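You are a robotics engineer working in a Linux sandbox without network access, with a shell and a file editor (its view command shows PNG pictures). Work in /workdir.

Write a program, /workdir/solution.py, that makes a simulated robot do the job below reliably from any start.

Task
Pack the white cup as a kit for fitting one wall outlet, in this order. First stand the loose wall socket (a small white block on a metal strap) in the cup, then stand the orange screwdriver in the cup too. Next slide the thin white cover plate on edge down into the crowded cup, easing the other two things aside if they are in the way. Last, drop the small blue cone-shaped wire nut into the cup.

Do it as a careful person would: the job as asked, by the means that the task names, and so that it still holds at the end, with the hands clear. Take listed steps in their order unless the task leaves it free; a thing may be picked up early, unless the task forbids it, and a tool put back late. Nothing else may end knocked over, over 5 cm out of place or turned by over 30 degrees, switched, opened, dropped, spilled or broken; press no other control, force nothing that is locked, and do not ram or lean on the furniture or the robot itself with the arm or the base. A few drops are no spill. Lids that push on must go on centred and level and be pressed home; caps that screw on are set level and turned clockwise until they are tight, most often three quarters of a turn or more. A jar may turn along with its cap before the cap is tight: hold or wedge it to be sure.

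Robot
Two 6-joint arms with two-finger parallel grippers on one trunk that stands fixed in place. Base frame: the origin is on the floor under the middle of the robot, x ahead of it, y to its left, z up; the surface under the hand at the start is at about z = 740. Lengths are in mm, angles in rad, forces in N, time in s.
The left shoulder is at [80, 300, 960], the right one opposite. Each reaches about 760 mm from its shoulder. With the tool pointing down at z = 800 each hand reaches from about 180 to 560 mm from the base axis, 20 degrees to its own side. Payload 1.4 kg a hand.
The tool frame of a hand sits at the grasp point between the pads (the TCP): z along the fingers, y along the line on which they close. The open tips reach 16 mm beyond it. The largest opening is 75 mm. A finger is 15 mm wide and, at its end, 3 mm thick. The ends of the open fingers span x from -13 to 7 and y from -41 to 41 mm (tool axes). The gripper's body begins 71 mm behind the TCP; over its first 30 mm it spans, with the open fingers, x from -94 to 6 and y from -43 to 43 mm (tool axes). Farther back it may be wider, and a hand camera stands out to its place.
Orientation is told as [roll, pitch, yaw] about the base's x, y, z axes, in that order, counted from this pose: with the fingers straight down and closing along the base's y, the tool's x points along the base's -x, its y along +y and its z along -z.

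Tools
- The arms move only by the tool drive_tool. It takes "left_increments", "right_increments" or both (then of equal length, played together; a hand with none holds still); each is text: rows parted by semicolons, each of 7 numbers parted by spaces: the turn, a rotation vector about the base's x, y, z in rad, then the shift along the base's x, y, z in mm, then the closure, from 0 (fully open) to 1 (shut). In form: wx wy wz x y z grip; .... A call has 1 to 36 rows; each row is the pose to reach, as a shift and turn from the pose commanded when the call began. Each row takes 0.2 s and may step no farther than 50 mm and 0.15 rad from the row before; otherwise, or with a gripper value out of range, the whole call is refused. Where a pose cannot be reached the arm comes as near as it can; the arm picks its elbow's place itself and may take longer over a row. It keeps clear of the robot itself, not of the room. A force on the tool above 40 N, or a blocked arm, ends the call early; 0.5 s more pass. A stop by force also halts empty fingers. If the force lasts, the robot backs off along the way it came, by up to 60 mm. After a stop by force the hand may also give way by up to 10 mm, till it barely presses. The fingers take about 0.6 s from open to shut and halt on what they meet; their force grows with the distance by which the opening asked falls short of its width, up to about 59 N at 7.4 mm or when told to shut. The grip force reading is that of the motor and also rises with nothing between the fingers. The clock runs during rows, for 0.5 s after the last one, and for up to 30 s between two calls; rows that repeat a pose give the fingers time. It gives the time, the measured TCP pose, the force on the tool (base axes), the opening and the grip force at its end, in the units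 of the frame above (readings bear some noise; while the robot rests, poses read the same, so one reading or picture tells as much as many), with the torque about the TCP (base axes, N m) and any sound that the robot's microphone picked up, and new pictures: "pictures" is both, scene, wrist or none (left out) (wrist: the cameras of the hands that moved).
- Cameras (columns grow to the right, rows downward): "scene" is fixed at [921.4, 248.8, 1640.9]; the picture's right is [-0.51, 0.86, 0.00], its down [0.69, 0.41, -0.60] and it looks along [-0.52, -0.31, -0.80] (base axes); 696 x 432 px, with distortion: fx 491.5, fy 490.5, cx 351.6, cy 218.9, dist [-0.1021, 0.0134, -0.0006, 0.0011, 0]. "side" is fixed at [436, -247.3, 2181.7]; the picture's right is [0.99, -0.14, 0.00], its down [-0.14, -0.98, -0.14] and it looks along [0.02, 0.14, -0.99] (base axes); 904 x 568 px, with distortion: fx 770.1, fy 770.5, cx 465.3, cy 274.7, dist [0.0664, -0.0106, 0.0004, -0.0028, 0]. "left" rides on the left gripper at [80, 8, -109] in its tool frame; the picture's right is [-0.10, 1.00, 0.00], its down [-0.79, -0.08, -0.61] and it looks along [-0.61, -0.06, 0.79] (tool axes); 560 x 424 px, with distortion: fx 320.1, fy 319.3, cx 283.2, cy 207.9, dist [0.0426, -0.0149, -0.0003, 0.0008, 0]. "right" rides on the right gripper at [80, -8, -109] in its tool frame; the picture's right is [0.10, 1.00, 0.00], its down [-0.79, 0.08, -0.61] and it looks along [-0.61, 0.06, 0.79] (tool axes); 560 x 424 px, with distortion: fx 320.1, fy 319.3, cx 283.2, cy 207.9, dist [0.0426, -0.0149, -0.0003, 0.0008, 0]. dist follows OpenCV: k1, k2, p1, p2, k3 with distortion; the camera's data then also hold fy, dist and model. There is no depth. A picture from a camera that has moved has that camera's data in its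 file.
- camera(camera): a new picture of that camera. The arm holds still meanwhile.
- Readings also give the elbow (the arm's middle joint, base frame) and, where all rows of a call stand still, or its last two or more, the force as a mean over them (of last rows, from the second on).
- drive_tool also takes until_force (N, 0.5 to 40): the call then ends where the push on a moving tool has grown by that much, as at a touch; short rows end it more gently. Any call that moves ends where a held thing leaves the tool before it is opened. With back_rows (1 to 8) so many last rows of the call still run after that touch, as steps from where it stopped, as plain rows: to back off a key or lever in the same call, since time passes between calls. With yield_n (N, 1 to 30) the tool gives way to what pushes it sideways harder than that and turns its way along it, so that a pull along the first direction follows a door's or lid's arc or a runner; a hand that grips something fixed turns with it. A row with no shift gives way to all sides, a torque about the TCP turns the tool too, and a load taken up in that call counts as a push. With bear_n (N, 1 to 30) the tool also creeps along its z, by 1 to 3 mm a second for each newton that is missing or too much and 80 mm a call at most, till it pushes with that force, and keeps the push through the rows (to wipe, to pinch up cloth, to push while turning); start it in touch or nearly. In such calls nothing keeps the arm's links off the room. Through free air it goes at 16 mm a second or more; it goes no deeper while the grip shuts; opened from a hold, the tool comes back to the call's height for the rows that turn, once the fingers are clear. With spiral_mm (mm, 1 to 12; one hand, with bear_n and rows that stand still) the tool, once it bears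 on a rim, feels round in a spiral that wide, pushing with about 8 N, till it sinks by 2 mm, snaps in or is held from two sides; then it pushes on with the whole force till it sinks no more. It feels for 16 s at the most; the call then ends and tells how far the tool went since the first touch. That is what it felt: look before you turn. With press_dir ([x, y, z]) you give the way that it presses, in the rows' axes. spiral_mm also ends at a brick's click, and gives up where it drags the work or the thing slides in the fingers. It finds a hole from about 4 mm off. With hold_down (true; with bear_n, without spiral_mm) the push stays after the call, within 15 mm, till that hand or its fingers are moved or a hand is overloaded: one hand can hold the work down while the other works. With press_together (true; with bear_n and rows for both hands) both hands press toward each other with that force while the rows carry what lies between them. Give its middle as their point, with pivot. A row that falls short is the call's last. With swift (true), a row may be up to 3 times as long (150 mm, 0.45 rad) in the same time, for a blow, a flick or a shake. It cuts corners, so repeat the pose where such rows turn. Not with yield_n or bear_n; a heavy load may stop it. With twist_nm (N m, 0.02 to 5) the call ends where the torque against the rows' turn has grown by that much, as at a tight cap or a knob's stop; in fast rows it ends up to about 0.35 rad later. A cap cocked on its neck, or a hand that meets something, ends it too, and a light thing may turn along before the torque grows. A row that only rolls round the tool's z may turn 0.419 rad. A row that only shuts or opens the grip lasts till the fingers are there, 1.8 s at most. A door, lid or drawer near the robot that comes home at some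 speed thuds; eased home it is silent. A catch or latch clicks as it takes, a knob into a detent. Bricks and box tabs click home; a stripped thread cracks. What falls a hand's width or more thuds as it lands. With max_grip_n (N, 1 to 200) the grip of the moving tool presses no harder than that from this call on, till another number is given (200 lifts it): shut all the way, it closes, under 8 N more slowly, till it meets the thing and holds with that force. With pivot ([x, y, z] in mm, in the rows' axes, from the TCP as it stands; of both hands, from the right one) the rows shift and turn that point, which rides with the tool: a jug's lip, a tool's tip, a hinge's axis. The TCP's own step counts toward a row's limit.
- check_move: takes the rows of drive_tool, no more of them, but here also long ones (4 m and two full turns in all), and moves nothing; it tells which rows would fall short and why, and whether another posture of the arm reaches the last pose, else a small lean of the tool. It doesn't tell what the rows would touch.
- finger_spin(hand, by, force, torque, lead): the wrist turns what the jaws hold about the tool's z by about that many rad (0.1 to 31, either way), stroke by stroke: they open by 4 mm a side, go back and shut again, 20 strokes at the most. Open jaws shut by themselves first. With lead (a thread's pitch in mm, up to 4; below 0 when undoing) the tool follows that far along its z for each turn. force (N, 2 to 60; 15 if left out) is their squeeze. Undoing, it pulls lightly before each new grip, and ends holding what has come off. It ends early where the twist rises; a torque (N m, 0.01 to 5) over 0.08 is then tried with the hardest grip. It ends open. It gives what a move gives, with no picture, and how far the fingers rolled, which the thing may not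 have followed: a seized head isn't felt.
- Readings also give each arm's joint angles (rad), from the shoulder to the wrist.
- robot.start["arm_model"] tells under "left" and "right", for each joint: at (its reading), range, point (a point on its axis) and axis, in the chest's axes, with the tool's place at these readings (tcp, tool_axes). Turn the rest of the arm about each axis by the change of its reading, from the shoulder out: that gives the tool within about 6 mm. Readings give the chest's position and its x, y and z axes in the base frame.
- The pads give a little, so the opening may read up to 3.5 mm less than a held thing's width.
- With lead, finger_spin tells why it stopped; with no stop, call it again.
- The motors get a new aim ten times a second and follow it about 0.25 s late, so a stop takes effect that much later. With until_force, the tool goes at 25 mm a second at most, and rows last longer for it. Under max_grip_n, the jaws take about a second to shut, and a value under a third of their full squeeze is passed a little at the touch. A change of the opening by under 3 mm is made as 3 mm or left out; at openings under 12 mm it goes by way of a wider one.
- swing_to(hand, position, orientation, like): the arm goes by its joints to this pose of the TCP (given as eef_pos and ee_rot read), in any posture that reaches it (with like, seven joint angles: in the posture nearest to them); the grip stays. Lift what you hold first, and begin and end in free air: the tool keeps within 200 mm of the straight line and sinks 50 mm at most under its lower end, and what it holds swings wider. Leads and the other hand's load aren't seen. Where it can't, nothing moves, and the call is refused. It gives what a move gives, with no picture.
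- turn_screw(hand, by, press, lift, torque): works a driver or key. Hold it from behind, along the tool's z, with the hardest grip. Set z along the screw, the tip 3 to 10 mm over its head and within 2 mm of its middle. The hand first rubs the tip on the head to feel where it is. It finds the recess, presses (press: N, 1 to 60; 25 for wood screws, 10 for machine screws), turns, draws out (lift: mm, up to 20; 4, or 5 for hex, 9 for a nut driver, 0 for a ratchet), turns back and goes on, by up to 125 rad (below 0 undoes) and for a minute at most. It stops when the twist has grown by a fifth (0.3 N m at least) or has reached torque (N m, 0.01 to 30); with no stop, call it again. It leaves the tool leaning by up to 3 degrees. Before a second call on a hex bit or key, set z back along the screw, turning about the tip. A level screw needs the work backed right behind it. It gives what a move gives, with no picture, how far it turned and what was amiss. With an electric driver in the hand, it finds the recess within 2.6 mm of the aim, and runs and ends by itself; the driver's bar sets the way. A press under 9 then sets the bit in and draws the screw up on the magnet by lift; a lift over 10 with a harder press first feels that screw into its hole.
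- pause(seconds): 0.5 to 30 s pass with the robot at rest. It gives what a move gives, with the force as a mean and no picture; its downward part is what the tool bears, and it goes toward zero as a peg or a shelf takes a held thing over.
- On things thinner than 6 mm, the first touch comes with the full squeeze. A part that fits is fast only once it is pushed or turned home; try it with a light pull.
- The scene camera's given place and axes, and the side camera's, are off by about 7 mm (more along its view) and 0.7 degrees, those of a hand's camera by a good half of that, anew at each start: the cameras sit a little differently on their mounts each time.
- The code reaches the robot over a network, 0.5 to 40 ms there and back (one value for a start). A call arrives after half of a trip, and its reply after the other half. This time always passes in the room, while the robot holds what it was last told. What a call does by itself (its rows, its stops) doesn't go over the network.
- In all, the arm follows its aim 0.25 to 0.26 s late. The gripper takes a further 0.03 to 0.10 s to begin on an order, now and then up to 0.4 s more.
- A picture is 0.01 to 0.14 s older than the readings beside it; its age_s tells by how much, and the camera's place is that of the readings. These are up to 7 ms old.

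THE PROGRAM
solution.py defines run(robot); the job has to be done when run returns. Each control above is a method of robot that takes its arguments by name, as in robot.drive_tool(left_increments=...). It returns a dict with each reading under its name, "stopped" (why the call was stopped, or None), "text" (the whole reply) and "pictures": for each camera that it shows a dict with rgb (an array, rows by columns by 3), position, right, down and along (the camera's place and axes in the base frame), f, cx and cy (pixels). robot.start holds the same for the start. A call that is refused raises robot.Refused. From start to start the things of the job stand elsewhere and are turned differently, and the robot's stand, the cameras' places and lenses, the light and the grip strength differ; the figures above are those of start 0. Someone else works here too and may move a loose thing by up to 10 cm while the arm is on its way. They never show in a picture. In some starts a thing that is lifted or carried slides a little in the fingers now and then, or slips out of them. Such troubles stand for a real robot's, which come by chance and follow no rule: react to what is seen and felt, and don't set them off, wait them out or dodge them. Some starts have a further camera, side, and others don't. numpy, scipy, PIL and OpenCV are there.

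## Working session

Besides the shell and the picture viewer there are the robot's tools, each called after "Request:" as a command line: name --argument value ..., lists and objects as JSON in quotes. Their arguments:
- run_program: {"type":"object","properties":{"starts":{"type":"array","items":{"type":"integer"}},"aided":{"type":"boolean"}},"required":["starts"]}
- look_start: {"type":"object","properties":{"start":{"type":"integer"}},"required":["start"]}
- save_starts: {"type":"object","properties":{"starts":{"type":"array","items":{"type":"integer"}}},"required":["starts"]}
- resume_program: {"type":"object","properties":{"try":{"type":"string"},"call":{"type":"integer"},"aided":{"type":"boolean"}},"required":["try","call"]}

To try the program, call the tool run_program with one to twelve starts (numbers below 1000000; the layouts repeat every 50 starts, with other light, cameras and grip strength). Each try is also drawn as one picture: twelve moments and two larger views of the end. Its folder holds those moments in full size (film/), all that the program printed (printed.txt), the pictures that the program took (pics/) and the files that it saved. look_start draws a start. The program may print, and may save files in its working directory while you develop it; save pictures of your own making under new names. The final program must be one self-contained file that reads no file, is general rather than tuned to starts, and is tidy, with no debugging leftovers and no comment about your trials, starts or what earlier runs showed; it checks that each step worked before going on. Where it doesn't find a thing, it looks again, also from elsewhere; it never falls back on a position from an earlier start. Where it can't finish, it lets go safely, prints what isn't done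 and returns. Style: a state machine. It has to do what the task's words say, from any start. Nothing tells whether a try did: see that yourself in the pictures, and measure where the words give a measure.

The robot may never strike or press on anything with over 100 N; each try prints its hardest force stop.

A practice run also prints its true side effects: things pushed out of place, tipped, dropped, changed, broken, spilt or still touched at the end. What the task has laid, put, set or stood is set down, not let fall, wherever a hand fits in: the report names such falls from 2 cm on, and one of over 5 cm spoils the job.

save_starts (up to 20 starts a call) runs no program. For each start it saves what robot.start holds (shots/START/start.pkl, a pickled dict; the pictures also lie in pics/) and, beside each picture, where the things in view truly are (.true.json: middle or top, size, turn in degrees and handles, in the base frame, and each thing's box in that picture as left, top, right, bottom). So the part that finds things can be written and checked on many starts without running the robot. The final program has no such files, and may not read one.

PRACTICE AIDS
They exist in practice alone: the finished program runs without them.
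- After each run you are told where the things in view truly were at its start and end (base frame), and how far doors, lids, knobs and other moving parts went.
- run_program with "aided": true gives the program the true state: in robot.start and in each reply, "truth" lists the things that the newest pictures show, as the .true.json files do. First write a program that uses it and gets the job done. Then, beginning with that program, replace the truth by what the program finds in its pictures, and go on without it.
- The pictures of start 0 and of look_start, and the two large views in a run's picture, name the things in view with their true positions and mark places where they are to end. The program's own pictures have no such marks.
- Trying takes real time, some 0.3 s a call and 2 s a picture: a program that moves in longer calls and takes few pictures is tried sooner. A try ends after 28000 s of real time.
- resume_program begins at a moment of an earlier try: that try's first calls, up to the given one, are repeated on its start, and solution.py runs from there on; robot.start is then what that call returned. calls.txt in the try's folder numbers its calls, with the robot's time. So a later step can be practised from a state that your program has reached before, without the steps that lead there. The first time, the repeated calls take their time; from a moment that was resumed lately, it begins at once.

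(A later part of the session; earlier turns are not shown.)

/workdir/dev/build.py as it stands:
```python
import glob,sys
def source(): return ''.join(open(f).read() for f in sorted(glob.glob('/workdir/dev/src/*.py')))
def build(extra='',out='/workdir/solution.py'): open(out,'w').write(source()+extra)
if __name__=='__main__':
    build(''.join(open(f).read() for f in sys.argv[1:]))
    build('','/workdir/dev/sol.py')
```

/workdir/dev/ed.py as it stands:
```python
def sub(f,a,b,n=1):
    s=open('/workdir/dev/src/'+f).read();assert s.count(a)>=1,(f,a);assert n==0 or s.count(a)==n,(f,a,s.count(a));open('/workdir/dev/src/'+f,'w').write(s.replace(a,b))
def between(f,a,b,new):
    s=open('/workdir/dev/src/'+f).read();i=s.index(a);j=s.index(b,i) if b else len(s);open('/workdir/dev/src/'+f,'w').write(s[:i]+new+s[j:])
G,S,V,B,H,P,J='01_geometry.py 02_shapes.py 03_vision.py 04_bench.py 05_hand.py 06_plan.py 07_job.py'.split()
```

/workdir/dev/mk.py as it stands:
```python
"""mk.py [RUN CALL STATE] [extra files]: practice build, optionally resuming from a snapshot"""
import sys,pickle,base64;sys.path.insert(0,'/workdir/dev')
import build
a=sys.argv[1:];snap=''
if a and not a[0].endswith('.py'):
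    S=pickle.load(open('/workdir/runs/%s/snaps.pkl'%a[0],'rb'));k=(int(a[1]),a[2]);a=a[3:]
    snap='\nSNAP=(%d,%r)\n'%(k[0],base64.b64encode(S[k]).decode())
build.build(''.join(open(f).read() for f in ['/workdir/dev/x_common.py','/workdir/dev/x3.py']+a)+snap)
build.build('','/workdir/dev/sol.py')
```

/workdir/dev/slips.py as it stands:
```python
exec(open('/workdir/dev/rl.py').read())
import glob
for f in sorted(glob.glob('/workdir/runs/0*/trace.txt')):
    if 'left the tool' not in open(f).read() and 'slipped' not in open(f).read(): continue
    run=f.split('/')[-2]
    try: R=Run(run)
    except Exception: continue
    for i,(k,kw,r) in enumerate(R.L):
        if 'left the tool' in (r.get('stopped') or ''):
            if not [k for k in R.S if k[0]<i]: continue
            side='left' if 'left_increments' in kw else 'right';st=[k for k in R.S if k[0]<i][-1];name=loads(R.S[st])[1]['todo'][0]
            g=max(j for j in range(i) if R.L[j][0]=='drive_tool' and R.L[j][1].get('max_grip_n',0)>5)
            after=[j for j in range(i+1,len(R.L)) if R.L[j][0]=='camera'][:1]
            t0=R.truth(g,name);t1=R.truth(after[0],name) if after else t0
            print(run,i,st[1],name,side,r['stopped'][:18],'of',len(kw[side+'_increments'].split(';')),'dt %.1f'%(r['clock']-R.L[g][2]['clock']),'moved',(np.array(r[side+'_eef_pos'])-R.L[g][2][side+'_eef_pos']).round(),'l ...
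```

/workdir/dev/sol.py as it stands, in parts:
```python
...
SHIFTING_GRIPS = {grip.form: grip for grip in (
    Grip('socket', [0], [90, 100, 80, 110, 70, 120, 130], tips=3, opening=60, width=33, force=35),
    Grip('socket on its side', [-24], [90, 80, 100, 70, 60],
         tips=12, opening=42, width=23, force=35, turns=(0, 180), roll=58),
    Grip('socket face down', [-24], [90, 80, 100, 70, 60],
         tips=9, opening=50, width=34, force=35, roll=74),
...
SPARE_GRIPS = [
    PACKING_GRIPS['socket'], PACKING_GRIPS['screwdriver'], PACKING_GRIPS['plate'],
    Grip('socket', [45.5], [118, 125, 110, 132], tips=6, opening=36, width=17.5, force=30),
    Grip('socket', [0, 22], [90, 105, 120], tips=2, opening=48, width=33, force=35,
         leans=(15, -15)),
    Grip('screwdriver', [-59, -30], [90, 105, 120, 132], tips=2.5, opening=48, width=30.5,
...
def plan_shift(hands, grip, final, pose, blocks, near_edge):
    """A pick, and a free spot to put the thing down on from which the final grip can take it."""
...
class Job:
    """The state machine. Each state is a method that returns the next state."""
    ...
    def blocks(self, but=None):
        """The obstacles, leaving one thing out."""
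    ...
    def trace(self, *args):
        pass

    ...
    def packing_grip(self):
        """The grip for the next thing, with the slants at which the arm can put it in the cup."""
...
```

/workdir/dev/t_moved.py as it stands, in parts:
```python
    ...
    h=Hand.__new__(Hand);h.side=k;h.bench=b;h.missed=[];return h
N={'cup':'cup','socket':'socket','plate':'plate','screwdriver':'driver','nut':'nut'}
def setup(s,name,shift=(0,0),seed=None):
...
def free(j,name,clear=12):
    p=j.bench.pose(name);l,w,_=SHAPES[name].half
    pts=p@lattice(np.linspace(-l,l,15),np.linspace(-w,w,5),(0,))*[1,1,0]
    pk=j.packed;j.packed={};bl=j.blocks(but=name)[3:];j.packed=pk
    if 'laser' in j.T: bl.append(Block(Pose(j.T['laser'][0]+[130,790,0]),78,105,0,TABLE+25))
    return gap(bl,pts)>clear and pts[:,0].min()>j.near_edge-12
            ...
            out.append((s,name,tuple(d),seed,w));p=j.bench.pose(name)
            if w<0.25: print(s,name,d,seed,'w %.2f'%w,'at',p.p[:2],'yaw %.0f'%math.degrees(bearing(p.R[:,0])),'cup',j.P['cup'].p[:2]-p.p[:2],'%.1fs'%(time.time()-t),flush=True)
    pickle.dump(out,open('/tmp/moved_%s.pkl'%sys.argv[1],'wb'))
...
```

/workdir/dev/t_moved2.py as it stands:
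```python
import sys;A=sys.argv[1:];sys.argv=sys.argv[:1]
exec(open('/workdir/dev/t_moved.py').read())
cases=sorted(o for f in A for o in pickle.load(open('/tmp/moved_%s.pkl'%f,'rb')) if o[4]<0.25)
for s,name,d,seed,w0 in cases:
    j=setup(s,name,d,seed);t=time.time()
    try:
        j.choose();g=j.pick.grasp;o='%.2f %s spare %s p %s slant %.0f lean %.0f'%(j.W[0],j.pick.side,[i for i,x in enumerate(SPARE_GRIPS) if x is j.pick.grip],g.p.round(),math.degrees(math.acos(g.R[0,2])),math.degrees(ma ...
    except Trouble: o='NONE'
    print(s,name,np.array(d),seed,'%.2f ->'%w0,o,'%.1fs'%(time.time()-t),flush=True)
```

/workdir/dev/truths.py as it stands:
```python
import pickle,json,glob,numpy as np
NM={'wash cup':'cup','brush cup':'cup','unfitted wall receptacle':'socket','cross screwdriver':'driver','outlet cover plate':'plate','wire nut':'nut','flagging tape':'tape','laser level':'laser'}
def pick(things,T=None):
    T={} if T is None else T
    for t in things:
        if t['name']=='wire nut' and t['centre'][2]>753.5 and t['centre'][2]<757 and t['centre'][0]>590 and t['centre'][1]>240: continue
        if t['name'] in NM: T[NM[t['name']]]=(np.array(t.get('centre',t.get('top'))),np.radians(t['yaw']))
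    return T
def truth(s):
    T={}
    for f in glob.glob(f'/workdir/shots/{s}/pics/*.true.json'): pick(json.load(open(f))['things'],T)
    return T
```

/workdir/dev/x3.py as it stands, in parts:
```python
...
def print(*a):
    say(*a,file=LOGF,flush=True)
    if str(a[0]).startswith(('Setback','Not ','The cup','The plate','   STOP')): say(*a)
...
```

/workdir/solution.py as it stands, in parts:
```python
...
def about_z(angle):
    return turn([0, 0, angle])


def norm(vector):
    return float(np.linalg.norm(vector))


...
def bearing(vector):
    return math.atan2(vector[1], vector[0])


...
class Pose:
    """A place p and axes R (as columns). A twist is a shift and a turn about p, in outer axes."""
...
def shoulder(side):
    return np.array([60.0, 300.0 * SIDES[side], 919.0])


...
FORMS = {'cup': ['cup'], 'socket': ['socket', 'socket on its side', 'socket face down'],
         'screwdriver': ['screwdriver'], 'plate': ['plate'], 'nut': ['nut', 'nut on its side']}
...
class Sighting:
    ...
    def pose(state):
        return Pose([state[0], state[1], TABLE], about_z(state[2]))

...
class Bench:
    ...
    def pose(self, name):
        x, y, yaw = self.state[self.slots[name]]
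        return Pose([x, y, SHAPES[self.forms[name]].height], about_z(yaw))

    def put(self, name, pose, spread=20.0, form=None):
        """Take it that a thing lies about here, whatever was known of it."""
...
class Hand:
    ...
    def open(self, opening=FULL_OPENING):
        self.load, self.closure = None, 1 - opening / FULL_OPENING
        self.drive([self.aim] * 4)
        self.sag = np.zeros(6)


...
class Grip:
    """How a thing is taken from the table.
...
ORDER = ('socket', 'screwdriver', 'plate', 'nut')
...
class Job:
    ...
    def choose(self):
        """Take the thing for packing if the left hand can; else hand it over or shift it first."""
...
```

```bash
cd /workdir; python3 - <<'E'
exec(open('dev/ed.py').read())
between(P,"    Grip('socket', [45.5]","    Grip('screwdriver', [-59, -30]",'''    Grip('socket', [0, 28], [90, 105, 120, 132], tips=2, opening=48, width=34, force=35,
         leans=(0, 15, -15)),
''')
E
python3 dev/mk.py; cp dev/final_072.py solution.py
cat > dev/t_land.py <<'E'
"""t_land.py SEED N: things that land anywhere between their place and the cup, in any form"""
import sys;A=sys.argv[1:];sys.argv=sys.argv[:1]
exec(open('/workdir/dev/t_moved.py').read())
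r=np.random.default_rng(int(A[0]));res={}
for rep in range(int(A[1])):
  for s in range(50):
    for name in ORDER:
      for form in FORMS[name]:
        for _ in range(50):
            seed=int(r.integers(1e6));j=setup(s,name,(0,0),seed);a,c=j.P[name].p,j.P['cup'].p
            if name=='screwdriver': a=np.array([430,0,0])
            p=a+(c-a)*r.uniform(0,1)+r.normal(size=3)*40;j.bench.put(name,Pose(p,about_z(r.uniform(0,6.28))),form=form)
            if free(j,name,0): break
        else: continue
        try: j.choose();w=j.W[0]
        except Trouble: w=-1
        q=j.bench.pose(name);res.setdefault(form,[]).append(w)
        if w<0: print(s,form,'at',q.p[:2].round(),'yaw %.0f'%math.degrees(bearing(q.R[:,0])),'cup',(c-q.p)[:2].round(),'d %.0f reach %.0f'%(norm((c-q.p)[:2]),norm((q.p-shoulder('left'))[:2])),flush=True)
for f,w in res.items(): w=np.array(w);print('#',f,len(w),'none',(w<0).sum(),'poor',((w>=0)&(w<.25)).sum())
E
export OMP_NUM_THREADS=1; python3 dev/t_moved2.py 3 4 | grep socket > /tmp/m1.txt & python3 dev/t_land.py 1 2 > /tmp/m2.txt; wait; cat /tmp/m1.txt; sort -k2,4 /tmp/m2.txt
```

```text
3 socket [ 21. -51.] 14750 0.07 -> 0.96 left spare [3] p [ 4. -4. 13.] slant 105 lean -15 0.2s
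3 socket [ 47. -70.] 708350 -1.00 -> 0.85 left spare [3] p [39. -4. 12.] slant 132 lean -15 0.1s
3 socket [ 52. -60.] 3168 0.16 -> 0.94 left spare [3] p [ 8. -4. 13.] slant 120 lean -15 0.2s
5 socket [-22. -49.] 812988 0.05 -> 0.94 left spare [3] p [ 8. -4. 13.] slant 120 lean -15 0.2s
5 socket [-14. -51.] 544982 -1.00 -> 0.93 right spare [3] p [11. -4. 12.] slant 132 lean -15 0.2s
5 socket [ 63. -20.] 353886 -1.00 -> 0.36 left spare [3] p [ 4. -4. 13.] slant 105 lean -15 0.2s
5 socket [63.  5.] 768908 0.24 -> 0.95 left spare [3] p [ 4. -4. 13.] slant 105 lean -15 0.2s
5 socket [92. -3.] 601544 -1.00 -> 0.93 left spare [3] p [ 4. -4. 13.] slant 105 lean -15 0.1s
8 socket [61. -3.] 318719 -1.00 -> 0.97 left spare [3] p [-0. -4. 11.] slant 90 lean -15 0.1s
8 socket [ 69. -17.] 695436 -1.00 -> 0.97 left spare [3] p [-0. -4. 11.] slant 90 lean -15 0.1s
8 socket [ 73. -10.] 707136 -1.00 -> 0.97 left spare [3] p [-0. -4. 11.] slant 90 lean -15 0.2s
8 socket [ 75. -66.] 60616 -1.00 -> 0.96 left spare [3] p [-0. -4. 11.] slant 90 lean -15 0.1s
8 socket [79. 28.] 76445 -1.00 -> 0.97 left spare [3] p [-0. -4. 11.] slant 90 lean -15 0.1s
8 socket [ 96. -20.] 235290 -1.00 -> 0.96 left spare [3] p [-0. -4. 11.] slant 90 lean -15 0.1s
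37 socket [ 52. -19.] 879668 -1.00 -> 0.93 left spare [3] p [11. -4. 12.] slant 132 lean -15 0.2s
37 socket [57. -5.] 22239 0.02 -> 0.99 left spare [3] p [-0. -4. 11.] slant 90 lean -15 0.2s
38 socket [ 92. -10.] 178649 0.13 -> 0.96 left spare [3] p [ 4. -4. 13.] slant 105 lean -15 0.2s
38 socket [ 98. -11.] 495241 -1.00 -> 0.95 left spare [3] p [ 8. -4. 13.] slant 120 lean -15 0.2s
49 socket [34. 74.] 182494 -1.00 -> 0.94 left spare [3] p [-0.  4. 11.] slant 90 lean 15 0.1s
49 socket [42. 82.] 119588 -1.00 -> 0.92 left spare [3] p [ 8.  4. 13.] slant 120 lean 15 0.1s
49 socket [54. 33.] 640160 -1.00 -> 0.95 left spare [3] p [-0. -4. 11.] slant 90 lean -15 0.1s
49 socket [76. 60.] 82702 -1.00 -> 0.20 left spare [3] p [11.  4. 12.] slant 132 lean 15 0.1s
# nut 100 none 3 poor 0
10 nut at [672. 101.] yaw 169 cup [-94.  14.] d 95 reach 644
2 nut at [678. 204.] yaw 173 cup [-66. -74.] d 99 reach 626
20 nut at [688. 147.] yaw -77 cup [-63. -14.] d 64 reach 646
# nut on its side 100 none 5 poor 1
25 nut on its side at [603. 109.] yaw 4 cup [-75.  -6.] d 75 reach 575
35 nut on its side at [547. 158.] yaw -22 cup [-56. -58.] d 80 reach 507
35 nut on its side at [562.  95.] yaw -88 cup [-71.   5.] d 71 reach 542
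40 nut on its side at [691.  -5.] yaw 51 cup [-42. -58.] d 72 reach 701
46 nut on its side at [614. -93.] yaw 57 cup [-75. -24.] d 79 reach 679
# plate 100 none 1 poor 1
35 plate at [480.   8.] yaw -16 cup [11. 92.] d 93 reach 511
# screwdriver 96 none 5 poor 11
37 screwdriver at [519.  48.] yaw -165 cup [-10.  69.] d 69 reach 523
32 screwdriver at [573.  -5.] yaw -148 cup [ 36. -59.] d 69 reach 597
20 screwdriver at [575.  85.] yaw 130 cup [50. 48.] d 70 reach 558
42 screwdriver at [598.  31.] yaw -126 cup [ -4. 113.] d 113 reach 601
33 screwdriver at [664. -26.] yaw 177 cup [ 8. 69.] d 70 reach 687
# socket 100 none 2 poor 1
21 socket at [644.  41.] yaw -53 cup [-66. -49.] d 82 reach 639
33 socket at [706. 150.] yaw 90 cup [ -34. -107.] d 112 reach 664
# socket face down 100 none 23 poor 5
0 socket face down at [574. -72.] yaw 100 cup [111.  71.] d 132 reach 634
1 socket face down at [571. 257.] yaw -42 cup [  46. -167.] d 174 reach 513
10 socket face down at [560. 294.] yaw -9 cup [  18. -179.] d 180 reach 500
2 socket face down at [582. 311.] yaw -82 cup [  30. -181.] d 184 reach 522
20 socket face down at [603. 295.] yaw -95 cup [  22. -162.] d 163 reach 543
21 socket face down at [564. 154.] yaw 31 cup [  14. -162.] d 163 reach 524
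26 socket face down at [561. -69.] yaw -180 cup [113.  35.] d 118 reach 623
32 socket face down at [555. 124.] yaw 116 cup [  54. -188.] d 196 reach 525
32 socket face down at [586.  63.] yaw 86 cup [  23. -127.] d 129 reach 577
33 socket face down at [583. 106.] yaw -180 cup [ 89. -63.] d 109 reach 558
33 socket face down at [641. 136.] yaw 40 cup [ 31. -93.] d 98 reach 604
37 socket face down at [433. 208.] yaw 165 cup [ 76. -91.] d 119 reach 384
38 socket face down at [469. 202.] yaw 130 cup [ 93. -80.] d 122 reach 421
39 socket face down at [405. 131.] yaw -38 cup [145. -47.] d 153 reach 384
40 socket face down at [560. 143.] yaw -68 cup [  89. -206.] d 224 reach 524
40 socket face down at [643. 115.] yaw -172 cup [   6. -178.] d 178 reach 612
42 socket face down at [511. 244.] yaw 130 cup [  83. -100.] d 130 reach 454
44 socket face down at [532. 381.] yaw 162 cup [ 106. -225.] d 249 reach 479
48 socket face down at [434. 166.] yaw -59 cup [  71. -107.] d 128 reach 397
5 socket face down at [495. 116.] yaw 22 cup [ 85. -46.] d 97 reach 472
5 socket face down at [509.  83.] yaw -104 cup [ 71. -13.] d 73 reach 498
7 socket face down at [643. 168.] yaw 156 cup [  2. -78.] d 78 reach 597
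8 socket face down at [615. 294.] yaw 25 cup [ -24. -226.] d 227 reach 555
# socket on its side 100 none 24 poor 3
0 socket on its side at [615. 170.] yaw -179 cup [  70. -171.] d 184 reach 570
1 socket on its side at [614. 253.] yaw -40 cup [   3. -163.] d 163 reach 557
1 socket on its side at [645. 165.] yaw 135 cup [-28. -75.] d 80 reach 600
10 socket on its side at [606. 225.] yaw -37 cup [ -28. -110.] d 114 reach 551
12 socket on its side at [570. 346.] yaw 18 cup [  65. -107.] d 125 reach 512
14 socket on its side at [554. 243.] yaw 148 cup [ 99. -81.] d 128 reach 497
14 socket on its side at [568. 308.] yaw -177 cup [  85. -146.] d 169 reach 508
17 socket on its side at [534.  81.] yaw -68 cup [-49. -89.] d 102 reach 522
2 socket on its side at [587. 201.] yaw -169 cup [ 25. -71.] d 76 reach 536
20 socket on its side at [703. 177.] yaw 92 cup [-78. -44.] d 90 reach 655
22 socket on its side at [444. 224.] yaw -45 cup [  86. -120.] d 148 reach 391
24 socket on its side at [724.  78.] yaw -58 cup [-77. -18.] d 79 reach 701
25 socket on its side at [450. 195.] yaw -15 cup [ 78. -92.] d 121 reach 404
26 socket on its side at [620. 137.] yaw 57 cup [  54. -171.] d 180 reach 583
27 socket on its side at [516.  50.] yaw 174 cup [ 109. -174.] d 205 reach 520
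31 socket on its side at [453. 247.] yaw 161 cup [116.  19.] d 118 reach 396
32 socket on its side at [593.  58.] yaw 106 cup [  16. -122.] d 123 reach 585
33 socket on its side at [627. 161.] yaw 3 cup [  45. -118.] d 126 reach 584
41 socket on its side at [586. 270.] yaw 39 cup [  71. -245.] d 255 reach 527
44 socket on its side at [557. 364.] yaw -142 cup [  81. -208.] d 223 reach 501
47 socket on its side at [338. 223.] yaw -43 cup [ 81. -82.] d 115 reach 289
47 socket on its side at [346. 210.] yaw -170 cup [ 73. -69.] d 100 reach 300
49 socket on its side at [617. 340.] yaw 18 cup [  33. -269.] d 271 reach 559
5 socket on its side at [605. 168.] yaw 123 cup [-25. -98.] d 101 reach 561
```

```bash
cd /workdir; cmp solution.py dev/final_072.py && echo "solution = final_072"; diff dev/src_072/06_plan.py dev/src/06_plan.py | head -60; python3 dev/slips.py 2>&1 | cut -c1-190 | tail -45
```

```text
solution = final_072
143,144c143,145
<     to the fingers, and turns are those of the whole grasp about an upright pivot on x. A thing that
<     has fallen over is rolled onward by so many degrees before it is let go.
---
>     to the fingers, leans are those of the fingers to one side, and turns are those of the whole
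>     grasp about an upright pivot on x. A thing that has fallen over is rolled onward by so many
>     degrees before it is let go.
148c149
<                  turns=(0,), pivot=0, roll=0):
---
>                  leans=(0,), turns=(0,), pivot=0, roll=0):
153c154,155
<         for along, slant, yaw in itertools.product(places, np.array(slants) * DEG, turns):
---
>         for along, slant, lean, yaw in itertools.product(
>                 places, np.radians(slants), np.radians(leans), np.radians(turns)):
155,158c157,161
<             height = TABLE + tips + depth - SHAPES[form].height
<             grasp = Pose([along - 16 * math.cos(slant), 0, height],
<                          about_y(slant - math.pi / 2) @ np.diag([1.0, -1.0, -1.0]))
<             self.grasps.append(grasp.turned_about(heading(0) * pivot, about_z(yaw * DEG)))
---
>             height = TABLE + tips + opening / 2 * abs(math.sin(lean)) - SHAPES[form].height
>             grasp = Pose([along, 0, height], about_x(lean)) @ Pose(
>                 [-16 * math.cos(slant), 0, depth],
>                 about_y(slant - math.pi / 2) @ np.diag([1.0, -1.0, -1.0]))
>             self.grasps.append(grasp.turned_about(heading(0) * pivot, about_z(yaw)))
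196a200,207
> # Further ways to shift a thing that lies close beside another, or at the end of the arms' reach.
> SPARE_GRIPS = [
>     PACKING_GRIPS['socket'], PACKING_GRIPS['screwdriver'], PACKING_GRIPS['plate'],
>     Grip('socket', [0, 28], [90, 105, 120, 132], tips=2, opening=48, width=34, force=35,
>          leans=(0, 15, -15)),
>     Grip('screwdriver', [-59, -30], [90, 105, 120, 132], tips=2.5, opening=48, width=30.5,
>          force=45, slack=6, leans=(0, 15, -15), turns=(0, 180), pivot=-45),
>     Grip('plate', [50], [120, 128, 135], tips=0, opening=75, width=69.5, force=30)]
026_start26 21 grasp socket left stopped in row 5 ( of 5 dt 2.7 moved [ 1. -0. 60.] land [ 5. -4. -1.] tilt 0
026_start26 51 grasp socket left stopped in row 5 ( of 5 dt 1.4 moved [-4.  2. 56.] land [-3. -1. -1.] tilt 0
026_start26 173 grasp plate left stopped in row 4 ( of 5 dt 1.7 moved [-1.  0. 43.] land [-2.  1.  0.] tilt 0
026_start35 23 grasp socket left stopped in row 5 ( of 5 dt 2.0 moved [ 2. -0. 53.] land [-2.  2. -1.] tilt 0
026_start35 37 grasp socket left stopped in row 5 ( of 5 dt 1.7 moved [ 1. -1. 50.] land [ 1.  2. -1.] tilt 0
026_start35 71 carry socket left stopped in row 13  of 36 dt 5.0 moved [ 12. -43. 129.] land [  22. -162.    3.] tilt 90
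027_start11 28 grasp socket left stopped in row 5 ( of 5 dt 2.3 moved [-3. -1. 59.] land [-5. -1. -1.] tilt 0
027_start11 136 grasp plate left stopped in row 5 ( of 5 dt 2.0 moved [-6.  4. 56.] land [-4.  4.  0.] tilt 0
027_start15 25 carry socket left stopped in row 6 ( of 28 dt 3.8 moved [ 61. -58. 101.] land [72. 42. -1.] tilt 0
028_start21 104 grasp plate left stopped in row 5 ( of 5 dt 2.8 moved [ 4. -3. 61.] land [9. 0. 0.] tilt 0
031_start31 71 shift socket left stopped in row 11  of 27 dt 5.0 moved [-21.   3. 164.] land [106.  73.  -1.] tilt 180
031_start31 107 grasp socket left stopped in row 5 ( of 5 dt 2.3 moved [-5.  1. 54.] land [0. 0. 0.] tilt 180
031_start31 123 grasp socket left stopped in row 5 ( of 5 dt 2.1 moved [-1. -1. 56.] land [0. 0. 0.] tilt 180
035_start1004 115 grasp plate left stopped in row 5 ( of 5 dt 2.3 moved [ 7. -0. 62.] land [4. 3. 0.] tilt 0
035_start1019 23 carry socket left stopped in row 7 ( of 30 dt 4.0 moved [ 61. -55.  94.] land [ 95. -78.  -1.] tilt 0
037_start2006 175 grasp nut left stopped in row 2 ( of 5 dt 0.9 moved [ 2.  1. 26.] land [10.  2. -1.] tilt 0
037_start2012 21 grasp socket left stopped in row 5 ( of 5 dt 2.2 moved [ 0. -0. 63.] land [ 0. -2. -1.] tilt 0
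037_start2015 56 grasp screwdriver right stopped in row 5 ( of 5 dt 2.2 moved [ 1. -0. 61.] land [-32. -22.  -7.] tilt 173
037_start2027 68 grasp screwdriver right stopped in row 4 ( of 5 dt 2.0 moved [-1.  0. 45.] land [-6. -1.  0.] tilt 0
037_start2030 54 grasp screwdriver right stopped in row 5 ( of 5 dt 2.0 moved [ 3.  2. 57.] land [20. -2.  1.] tilt 43
038_start3017 73 carry socket left stopped in row 6 ( of 29 dt 3.8 moved [  3. -48. 105.] land [ 65. -16.   3.] tilt 90
038_start3017 85 grasp socket left stopped in row 5 ( of 5 dt 2.2 moved [-2.  1. 55.] land [-5.  0. -1.] tilt 90
038_start3032 135 grasp plate left stopped in row 5 ( of 5 dt 2.6 moved [-2.  5. 51.] land [-4.  5.  0.] tilt 0
041_start45 131 grasp plate left stopped in row 5 ( of 5 dt 2.5 moved [-6.  4. 59.] land [-5.  6.  0.] tilt 0
041_start45 148 grasp plate left stopped in row 5 ( of 5 dt 2.1 moved [-6.  3. 62.] land [-4.  4.  0.] tilt 0
048_start4027 44 carry socket left stopped in row 7 ( of 31 dt 3.7 moved [ 74. -75. 111.] land [119. -18.  -1.] tilt 0
048_start4045 21 shift socket left stopped in row 1 ( of 19 dt 3.2 moved [-1.  1. 62.] land [ 8. -2. -1.] tilt 0
048_start4045 35 grasp socket left stopped in row 5 ( of 5 dt 1.8 moved [ 0.  1. 54.] land [-4. -5. -1.] tilt 0
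050_start4004 124 grasp plate left stopped in row 5 ( of 5 dt 1.7 moved [ 8.  0. 56.] land [ 1.  3. -1.] tilt 0
050_start4035 23 grasp socket left stopped in row 6 ( of 6 dt 1.7 moved [ 3.  2. 49.] land [ 0.  3. -1.] tilt 0
050_start4035 115 shift plate left stopped in row 5 ( of 36 dt 4.2 moved [-12.  -3. 153.] land [-48.  -3.   0.] tilt 0
062_start7055 42 grasp socket left stopped in row 5 ( of 5 dt 2.0 moved [ 1.  0. 59.] land [ 1.  6. -1.] tilt 0
062_start7055 56 grasp socket left stopped in row 5 ( of 5 dt 2.6 moved [ 1. -1. 61.] land [ 1. 26. -1.] tilt 0
062_start7055 78 stand_socket socket left stopped in row 5 ( of 5 dt 21.0 moved [  82. -213.  188.] land [ 117. -165.   27.] tilt 50
062_start7441 50 grasp screwdriver right stopped in row 5 ( of 5 dt 1.6 moved [ 1.  1. 56.] land [ 1. -2. -1.] tilt 0
062_start7441 64 grasp screwdriver right stopped in row 5 ( of 5 dt 2.6 moved [ 1.  0. 58.] land [-4. 23. -4.] tilt 101
070_start8004 72 hand_over screwdriver right stopped in row 12  of 30 dt 5.2 moved [ 84.  83. 140.] land [98. 83.  1.] tilt 43
070_start8109 58 grasp screwdriver right stopped in row 5 ( of 5 dt 1.8 moved [ 2.  2. 47.] land [2. 4. 0.] tilt 22
070_start8218 72 hand_over screwdriver right stopped in row 5 ( of 35 dt 3.9 moved [54. 43. 66.] land [-15.  -3.  -4.] tilt 101
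070_start8533 162 carry nut left stopped in row 8 ( of 9 dt 4.2 moved [ 140. -132.  146.] land [-75. -90.  -7.] tilt 101
081_start8 314 carry plate left stopped in row 1 ( of 29 dt 2.7 moved [-1.  4. 60.] land [-10.  -2.   0.] tilt 0
```

```bash
cd /workdir; cat > dev/t_land2.py <<'E'
import sys;A=sys.argv[1:];sys.argv=sys.argv[:1]
exec(open('/workdir/dev/t_moved.py').read())
r=np.random.default_rng(int(A[0]));res={};base=list(SPARE_GRIPS)
V={'base':[],
'slants':[Grip('socket on its side',[-24],[110,120,130],tips=12,opening=42,width=23,force=35,turns=(0,180),roll=58),Grip('socket face down',[-24],[110,120,130],tips=9,opening=50,width=34,force=35,roll=74)],
'both':[Grip('socket on its side',[24,-24],[90,105,120,130],tips=12,opening=42,width=23,force=35,turns=(0,180),roll=58),Grip('socket face down',[24,-24],[90,105,120,130],tips=9,opening=50,width=34,force=35,roll=74)]}
for rep in range(int(A[1])):
  for s in range(50):
      name='socket'
      for form in FORMS[name][1:]:
        for _ in range(50):
            seed=int(r.integers(1e6));j=setup(s,name,(0,0),seed);a,c=j.P[name].p,j.P['cup'].p
            p=a+(c-a)*r.uniform(0,.6)+r.normal(size=3)*45;j.bench.put(name,Pose(p,about_z(r.uniform(0,6.28))),form=form)
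            if free(j,name,0): break
        else: continue
        w=-1
        for k,v in V.items():
            SPARE_GRIPS[:]=base+v
            if k=='base' or w0<.3:
                try: j.choose();w=j.W[0]
                except Trouble: w=-1
            if k=='base': w0=w
            res.setdefault((form,k),[]).append(w)
for f,w in res.items(): w=np.array(w);print('#',f,len(w),'none',(w<0).sum(),'poor',((w>=0)&(w<.25)).sum())
E
export OMP_NUM_THREADS=1; time (python3 dev/t_land2.py 1 1 > /tmp/m1.txt & python3 dev/t_land2.py 2 1 > /tmp/m2.txt; wait); cat /tmp/m1.txt /tmp/m2.txt
```

```text
# ('socket on its side', 'base') 50 none 8 poor 4
# ('socket on its side', 'slants') 50 none 4 poor 2
# ('socket on its side', 'both') 50 none 2 poor 1
# ('socket face down', 'base') 50 none 10 poor 2
# ('socket face down', 'slants') 50 none 2 poor 4
# ('socket face down', 'both') 50 none 2 poor 2
# ('socket on its side', 'base') 50 none 11 poor 1
# ('socket on its side', 'slants') 50 none 3 poor 1
# ('socket on its side', 'both') 50 none 1 poor 0
# ('socket face down', 'base') 50 none 9 poor 4
# ('socket face down', 'slants') 50 none 1 poor 2
# ('socket face down', 'both') 50 none 1 poor 0
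real	1m50.809s
user	3m24.469s
sys	0m0.059s
```

```bash
cd /workdir; python3 - <<'E'
exec(open('dev/ed.py').read())
sub(P,"    Grip('screwdriver', [-59, -30]",'''    Grip('socket on its side', [24, -24], [90, 105, 120, 130],
         tips=12, opening=42, width=23, force=35, turns=(0, 180), roll=58),
    Grip('socket face down', [24, -24], [90, 105, 120, 130],
         tips=9, opening=50, width=34, force=35, roll=74),
    Grip('screwdriver', [-59, -30]''')
E
cat > dev/x_spare2.py <<'E'

for f in FORMS['socket'][1:]:
    g=copy.copy([x for x in SPARE_GRIPS if x.form==f][0]);g.grasps=[x for x in g.grasps if abs(x.R[0,2])>.45];SHIFTING_GRIPS[f]=g
_screw=Job.locate
def locate(self):
    if self.name!='socket': return None
    return _screw(self)
Job.locate=locate
E
grep -nE "recover|Setback" runs/038_start3017/trace.txt runs/031_start31/trace.txt runs/026_start35/trace.txt | cut -c1-140; python3 dev/mk.py 038_start3017 73 recover dev/x_spare2.py
```

```text
runs/038_start3017/trace.txt:14:Setback: the socket is not seen where it was
runs/038_start3017/trace.txt:15: 17    34s recover socket
runs/038_start3017/trace.txt:26:Setback: the socket is not seen where it was
runs/038_start3017/trace.txt:27: 27    55s recover socket
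runs/038_start3017/trace.txt:38:Setback: the socket has moved
runs/038_start3017/trace.txt:39: 35    72s recover socket
runs/038_start3017/trace.txt:65:Setback: the socket slipped out of the left hand
runs/038_start3017/trace.txt:66: 73   139s recover socket
runs/038_start3017/trace.txt:78:Setback: the socket slipped out of the left hand
runs/038_start3017/trace.txt:79: 85   164s recover socket
runs/031_start31/trace.txt:20:Setback: the socket was dropped by the test
runs/031_start31/trace.txt:21: 25    48s recover socket
runs/031_start31/trace.txt:35:Setback: the socket was dropped by the test
runs/031_start31/trace.txt:36: 42    82s recover socket
runs/031_start31/trace.txt:49:Setback: the socket is not where it was
runs/031_start31/trace.txt:50: 59   132s recover socket
runs/031_start31/trace.txt:65:Setback: the socket slipped out of the left hand
runs/031_start31/trace.txt:66: 71   156s recover socket
runs/031_start31/trace.txt:76:Setback: the socket is not where it was
runs/031_start31/trace.txt:77: 80   176s recover socket
runs/031_start31/trace.txt:88:Setback: the socket is not where it was
runs/031_start31/trace.txt:89: 88   198s recover socket
runs/031_start31/trace.txt:99:Setback: the socket is not where it was
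runs/031_start31/trace.txt:100: 96   217s recover socket
runs/031_start31/trace.txt:113:Setback: the socket slipped out of the left hand
runs/031_start31/trace.txt:114:107   239s recover socket
runs/031_start31/trace.txt:127:Setback: the socket slipped out of the left hand
runs/031_start31/trace.txt:128:123   269s recover socket
runs/031_start31/trace.txt:142:Setback: the left arm fell short of a pose
runs/031_start31/trace.txt:143:143   310s recover socket
runs/031_start31/trace.txt:144:Setback: the left arm fell short of a pose
runs/031_start31/trace.txt:145:144   310s recover socket
runs/031_start31/trace.txt:146:Setback: the left arm fell short of a pose
runs/031_start31/trace.txt:147:145   311s recover socket
runs/031_start31/trace.txt:148:Setback: the left arm fell short of a pose
runs/031_start31/trace.txt:149:146   312s recover socket
runs/031_start31/trace.txt:150:Setback: the left arm fell short of a pose
runs/031_start31/trace.txt:151:147   313s recover socket
runs/031_start31/trace.txt:152:Setback: the left arm fell short of a pose
runs/031_start31/trace.txt:153:148   313s recover socket
runs/031_start31/trace.txt:154:Setback: the left arm fell short of a pose
runs/031_start31/trace.txt:155:149   314s recover socket
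runs/031_start31/trace.txt:156:Setback: the left arm fell short of a pose
runs/031_start31/trace.txt:157:150   315s recover socket
runs/031_start31/trace.txt:158:Setback: the left arm fell short of a pose
runs/031_start31/trace.txt:159:151   316s recover socket
runs/031_start31/trace.txt:160:Setback: the left arm fell short of a pose
runs/031_start31/trace.txt:162:Setback: the left arm fell short of a pose
runs/026_start35/trace.txt:18:Setback: the socket slipped out of the left hand
runs/026_start35/trace.txt:19: 23    46s recover socket
runs/026_start35/trace.txt:32:Setback: the socket slipped out of the left hand
runs/026_start35/trace.txt:33: 37    73s recover socket
runs/026_start35/trace.txt:45:Setback: the fingers did not close on the socket as they should
runs/026_start35/trace.txt:46: 55   104s recover socket
runs/026_start35/trace.txt:61:Setback: the socket slipped out of the left hand
runs/026_start35/trace.txt:62: 71   134s recover socket
runs/026_start35/trace.txt:67:Setback: the socket was not found
runs/026_start35/trace.txt:68: 92   174s recover socket
runs/026_start35/trace.txt:73:Setback: the socket was not found
runs/026_start35/trace.txt:74:110   210s recover socket
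runs/026_start35/trace.txt:78:Setback: the socket was not found
```

Request:
resume_program --try "038_start3017" --call 73 --aided true

```text
refused: try: one of 073_start9387, 074_start9111, 075_start9111, 076_start9111, 077_start9111, 078_start9166, 079_start9221, 080_start9498, 081_start5, 081_start20, 081_start37, 081_start8
```

```bash
cd /workdir; cp dev/final_072.py solution.py; for f in dev/x4.py dev/x5.py dev/x6.py dev/x7.py dev/x8.py; do echo "--- $f"; cat $f | cut -c1-220; done
```

```text
--- dev/x4.py

def probe(s):
    if s.name!='plate': return Job.grasp(s)
    hand=s.left;spy=s.robot;thing=s.thing();tool=thing@s.pick.grasp
    def rel(tag):
        hand.shoot();v=hand.own_view();g=hand.pose.inverse()@thing;S=fit(v,plate_outline,g,(5,5,5,3,3,3))
        print(tag,'#%d'%(len(spy.log)-1),'ekf off',thing.R.T@(hand.pose.p-tool.p),'seen off',(S.pose.inverse().p-s.pick.grasp.p),'%.2f'%S.score,np.degrees(g.twist_to(S.pose)[3:]),spy.last['left_ft_force'])
    for z in(24,18,14,11,8,5,2,-1,-4):
        hand.move(tool+UP*z,step=4);rel(z)
    hand.move(tool+UP*30);t2=tool-thing.R[:,0]*50
    hand.settle(t2+UP*14)
    for z in(8,5,2,-1,-4,-7):
        hand.move(t2+UP*z,step=4);print('table',z,hand.pose.p-t2.p,spy.last['left_ft_force'])
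    hand.shoot();hand.move(t2+UP*40)
TJob.grasp=probe
def beg(s):
    Job.begin(s);s.seek('socket');s.todo=['plate','screwdriver'];return s.locate
TJob.begin=beg
--- dev/x5.py
class EJob(TJob):
    def show(s,tag):
        t=s.robot.raw['socket'];c=s.robot.raw['cup'];C=Pose([*s.robot.T['cup'].p[:2],FLOOR],about_z(s.facing)).inverse()
        say(tag,(C@t['centre']).round(),t['tilt'],int(c.get('centre',c.get('top'))[0]),end=' | ');return t['tilt']
    def truesock(s):
        t=s.robot.raw['socket'];return Pose(np.array(t['centre'])+s.bias,about_z(s.facing)@about_y((90-t['tilt'])*DEG)@STANDING)
    def stand_socket(s):
        h=s.left;L=h.load
        h.move(s.standing((5,-1,80)),step=10);h.settle(s.standing((5,-1,20)),1.5,step=10)
        s.bias=0;s.bias=(h.pose@L.pose).p-s.truesock().p;P0=h.pose.inverse()@s.truesock();cb=s.bench.pose('cup').p-s.robot.T['cup'].p
        for x,lean in ((9,2),(7,2),(11,2),(9,0),(9,4),(6,0),(12,4),(6,4),(12,0),(9,2),(10,1),(4,2),(14,2),(9,-3),(9,7),(9,2),(3,-2),(2,5)):
            s.bench.put('cup',s.robot.T['cup']+cb,1.0)
            h.move(s.standing((x,-2,22),(lean,0)),step=8)
            h.settle(s.standing((x,-2,8),(lean,0)),1.5,step=8)
            h.move(s.standing((x,-2,2),(lean,0)),step=3)
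            for z in range(-1,-14,-3):
                before=s.foot()[2];h.move(s.standing((x,-2,z),(lean,0)),step=99)
                if before-s.foot()[2]<1.3: break
            s.show('\n%d,%d z%d %s'%(x,lean,z,s.foot().round()))
            h.drive([h.aim]*2,max_grip_n=2)
            h.load=None
            h.closure=1-21/75;h.drive([h.aim]*2)
            h.open(30)
            if abs(s.show('open')-90)>25: break
            h.move(s.truesock()@P0.inverse()-UP*.5,step=4)
            h.grip(30);h.load=L;L.pose=h.pose.inverse()@s.truesock()
        s.todo=[];s.finish=lambda:0
    def recover(s): s.finish=lambda:0
def run(robot):
    spy=Spy(robot)
    try: restore(EJob,spy).run()
    finally: spy.save()
--- dev/x6.py
class EJob(TJob):
    def show(s,tag):
        t=s.robot.raw['socket'];c=s.robot.raw['cup'];C=Pose([*s.robot.T['cup'].p[:2],FLOOR],about_z(s.facing)).inverse()
        say(tag,s.foot().round(),(C@t['centre']).round(),t['tilt'],t['foot_top_z'],c.get('centre',c.get('top')),s.robot.last['left_ft_force']);return t['tilt']
    def stand_socket(s):
        h=s.left
        h.move(s.standing((5,-1,80)),step=10)
        for x,lean in ((6,1),(6,6),(0,6),(0,12)):
            h.move(s.standing((x,-2,22),(lean,0)),step=8)
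            h.move(s.standing((x,-2,8),(lean,0)),step=8);s.show('%d %d above'%(x,lean))
            for z in (2,-2,-6):
                h.move(s.standing((x,-2,z),(lean,0)),step=3);s.show('   %d'%z)
            s.right.shoot()
        s.todo=[];s.finish=lambda:0
    def recover(s): s.finish=lambda:0
def run(robot):
    spy=Spy(robot)
    try: restore(EJob,spy).run()
    finally: spy.save()
--- dev/x7.py
def run(robot):
    import pickle
    b=Bench();H={s:Hand(robot,s,b) for s in SIDES};out=[]
    rng=np.random.default_rng(0)
    def rows(h,poses): return '; '.join(' '.join('%.4f'%v for v in (*t[3:],*t[:3],0)) for t in [h.aim.twist_to(p) for p in poses])
    # fold the right arm away for the left's tests and the other way round
    for side in SIDES:
        h=H[side];o=H['right' if side=='left' else 'left']
        o.follow(joint_path(o.side,[o.pose,resting_pose(o.side)]))
        n=0
        while n<110:
            y=rng.uniform(-110,330)*SIDES[side];z=rng.choice([752,752,812,900]);pitch=rng.uniform(-25,45)*DEG
            yaw=outward(side,np.array([280,y,0]))+rng.uniform(-110,110)*DEG;roll=rng.uniform(-10,10)*DEG
            R=tool_axes(yaw,pitch)@about_x(roll)
            P=[Pose([x,y,z],R) for x in range(380,150,-10)]
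            if min(inverse(side,p)[1] for p in P[:14])<0.03: continue
            n+=1
            r=robot.check_move(**{side+'_increments':rows(h,P)})
            out.append((side,[(p.p,p.R) for p in P],r['text']))
        if side=='left': o.follow(joint_path(o.side,[o.pose,Pose([395,-300,885],FINGERS_DOWN)]))
    pickle.dump(out,open('probe.pkl','wb'))
    print(out[0][2]);print(out[1][2])
    h=H['right']
    goal=resting_pose('right')
    def rpy(R):
        M=R@FINGERS_DOWN.T
        return [math.atan2(M[2,1],M[2,2]),-math.asin(M[2,0]),math.atan2(M[1,0],M[0,0])]
    for g in (goal,goal+UP*10,Pose([420,-100,900],tool_axes(0.5,0.5))):
        j=inverse('right',g)[0]
        r=robot.swing_to(hand='right',position=g.p.tolist(),orientation=rpy(g.R),like=[*j[:2],0,*j[2:]])
        h.take_readings(r);print(r['clock'],g.twist_to(h.read)[:3],np.degrees(g.twist_to(h.read)[3:]))
        h.aim=g;h.drive([g+[0.001,0,0]]);print('  zero',g.twist_to(h.read)[:3])
        h.drive([g+UP*30,g]);print('  from above',g.twist_to(h.read)[:3])
        h.drive([g-UP*30,g]);print('  from below',g.twist_to(h.read)[:3])
    print(r['text'])
--- dev/x8.py

# ---- practice only: let things fall in mid-carry
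DROPS={'socket':2,'screwdriver':1,'plate':1,'nut':1};FUSE=(7,19)
_drive=Hand.drive;_rng=[]
def drive(s,aims,**o):
    if not _rng: _rng.append(np.random.default_rng(int(abs(s.robot.start['left_eef_pos'][0]*1000+s.robot.start['right_eef_pos'][1]*10))))
    L=s.load
    if L and DROPS.get(L.name) and not o and sys._getframe(2).f_code.co_name in('travel','move') :
        if not hasattr(L,'fuse'): L.fuse=int(_rng[0].integers(*FUSE)) if s.side=='left' or _rng[0].random()<.6 else 999
        if 0<L.fuse<=len(aims) and sys._getframe(2).f_code.co_name=='travel':
            k=L.fuse;_drive(s,aims[:k]);DROPS[L.name]-=1;s.load=None;s.closure=max(0,1-(L.width+14)/75)
            print('   DROP',L.name,'from',s.pose.p.round())
            _drive(s,(aims[k:k+2]+[s.aim]*2)[:2]);s.closure=1.0;_drive(s,[s.aim]*2);s.aim,s.astray=s.read,True
            s.bench.put(L.name,s.pose@L.pose,60.0)
            raise Trouble(f'the {L.name} was dropped by the test')
        L.fuse-=len(aims)
    return _drive(s,aims,**o)
import sys
Hand.drive=drive
```

```bash
cd /workdir; cat > dev/x_spare2.py <<'E'

def steep(f,sign=1):
    g=copy.copy([x for x in SPARE_GRIPS if x.form==f][0]);g.grasps=[x for x in g.grasps if abs(x.R[0,2])>.45];g.roll*=sign;return g
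DONE=set()
def forced(self):
    form=self.bench.forms['socket'];self.setbacks=max(self.setbacks,1);DONE.add(form)
    if form=='socket' and len(DONE)==3: print('The cup test done');self.todo=[];return None
    if form=='socket': g=Grip('socket',[-24],[90,80,100,110],tips=9,opening=50,width=34,force=35,roll=74)
    else: g=steep(form,-1 if 'socket face down' not in DONE else 1)
    w,self.pick,self.spot=plan_shift(self.hands,g,self.packing_grip(),self.bench.pose('socket'),self.blocks(but='socket'),self.near_edge)
    if not self.pick and form!='socket': print('Setback: (no forced pick)');return _choose(self)
    self.trace('choose',w);print('      FORCED',form,g.roll>0)
    if not self.pick: self.todo=[];return None
    return self.approach
_choose=Job.choose;Job.choose=forced
E
python3 dev/mk.py dev/x_spare2.py
```

```text
(no output)
```

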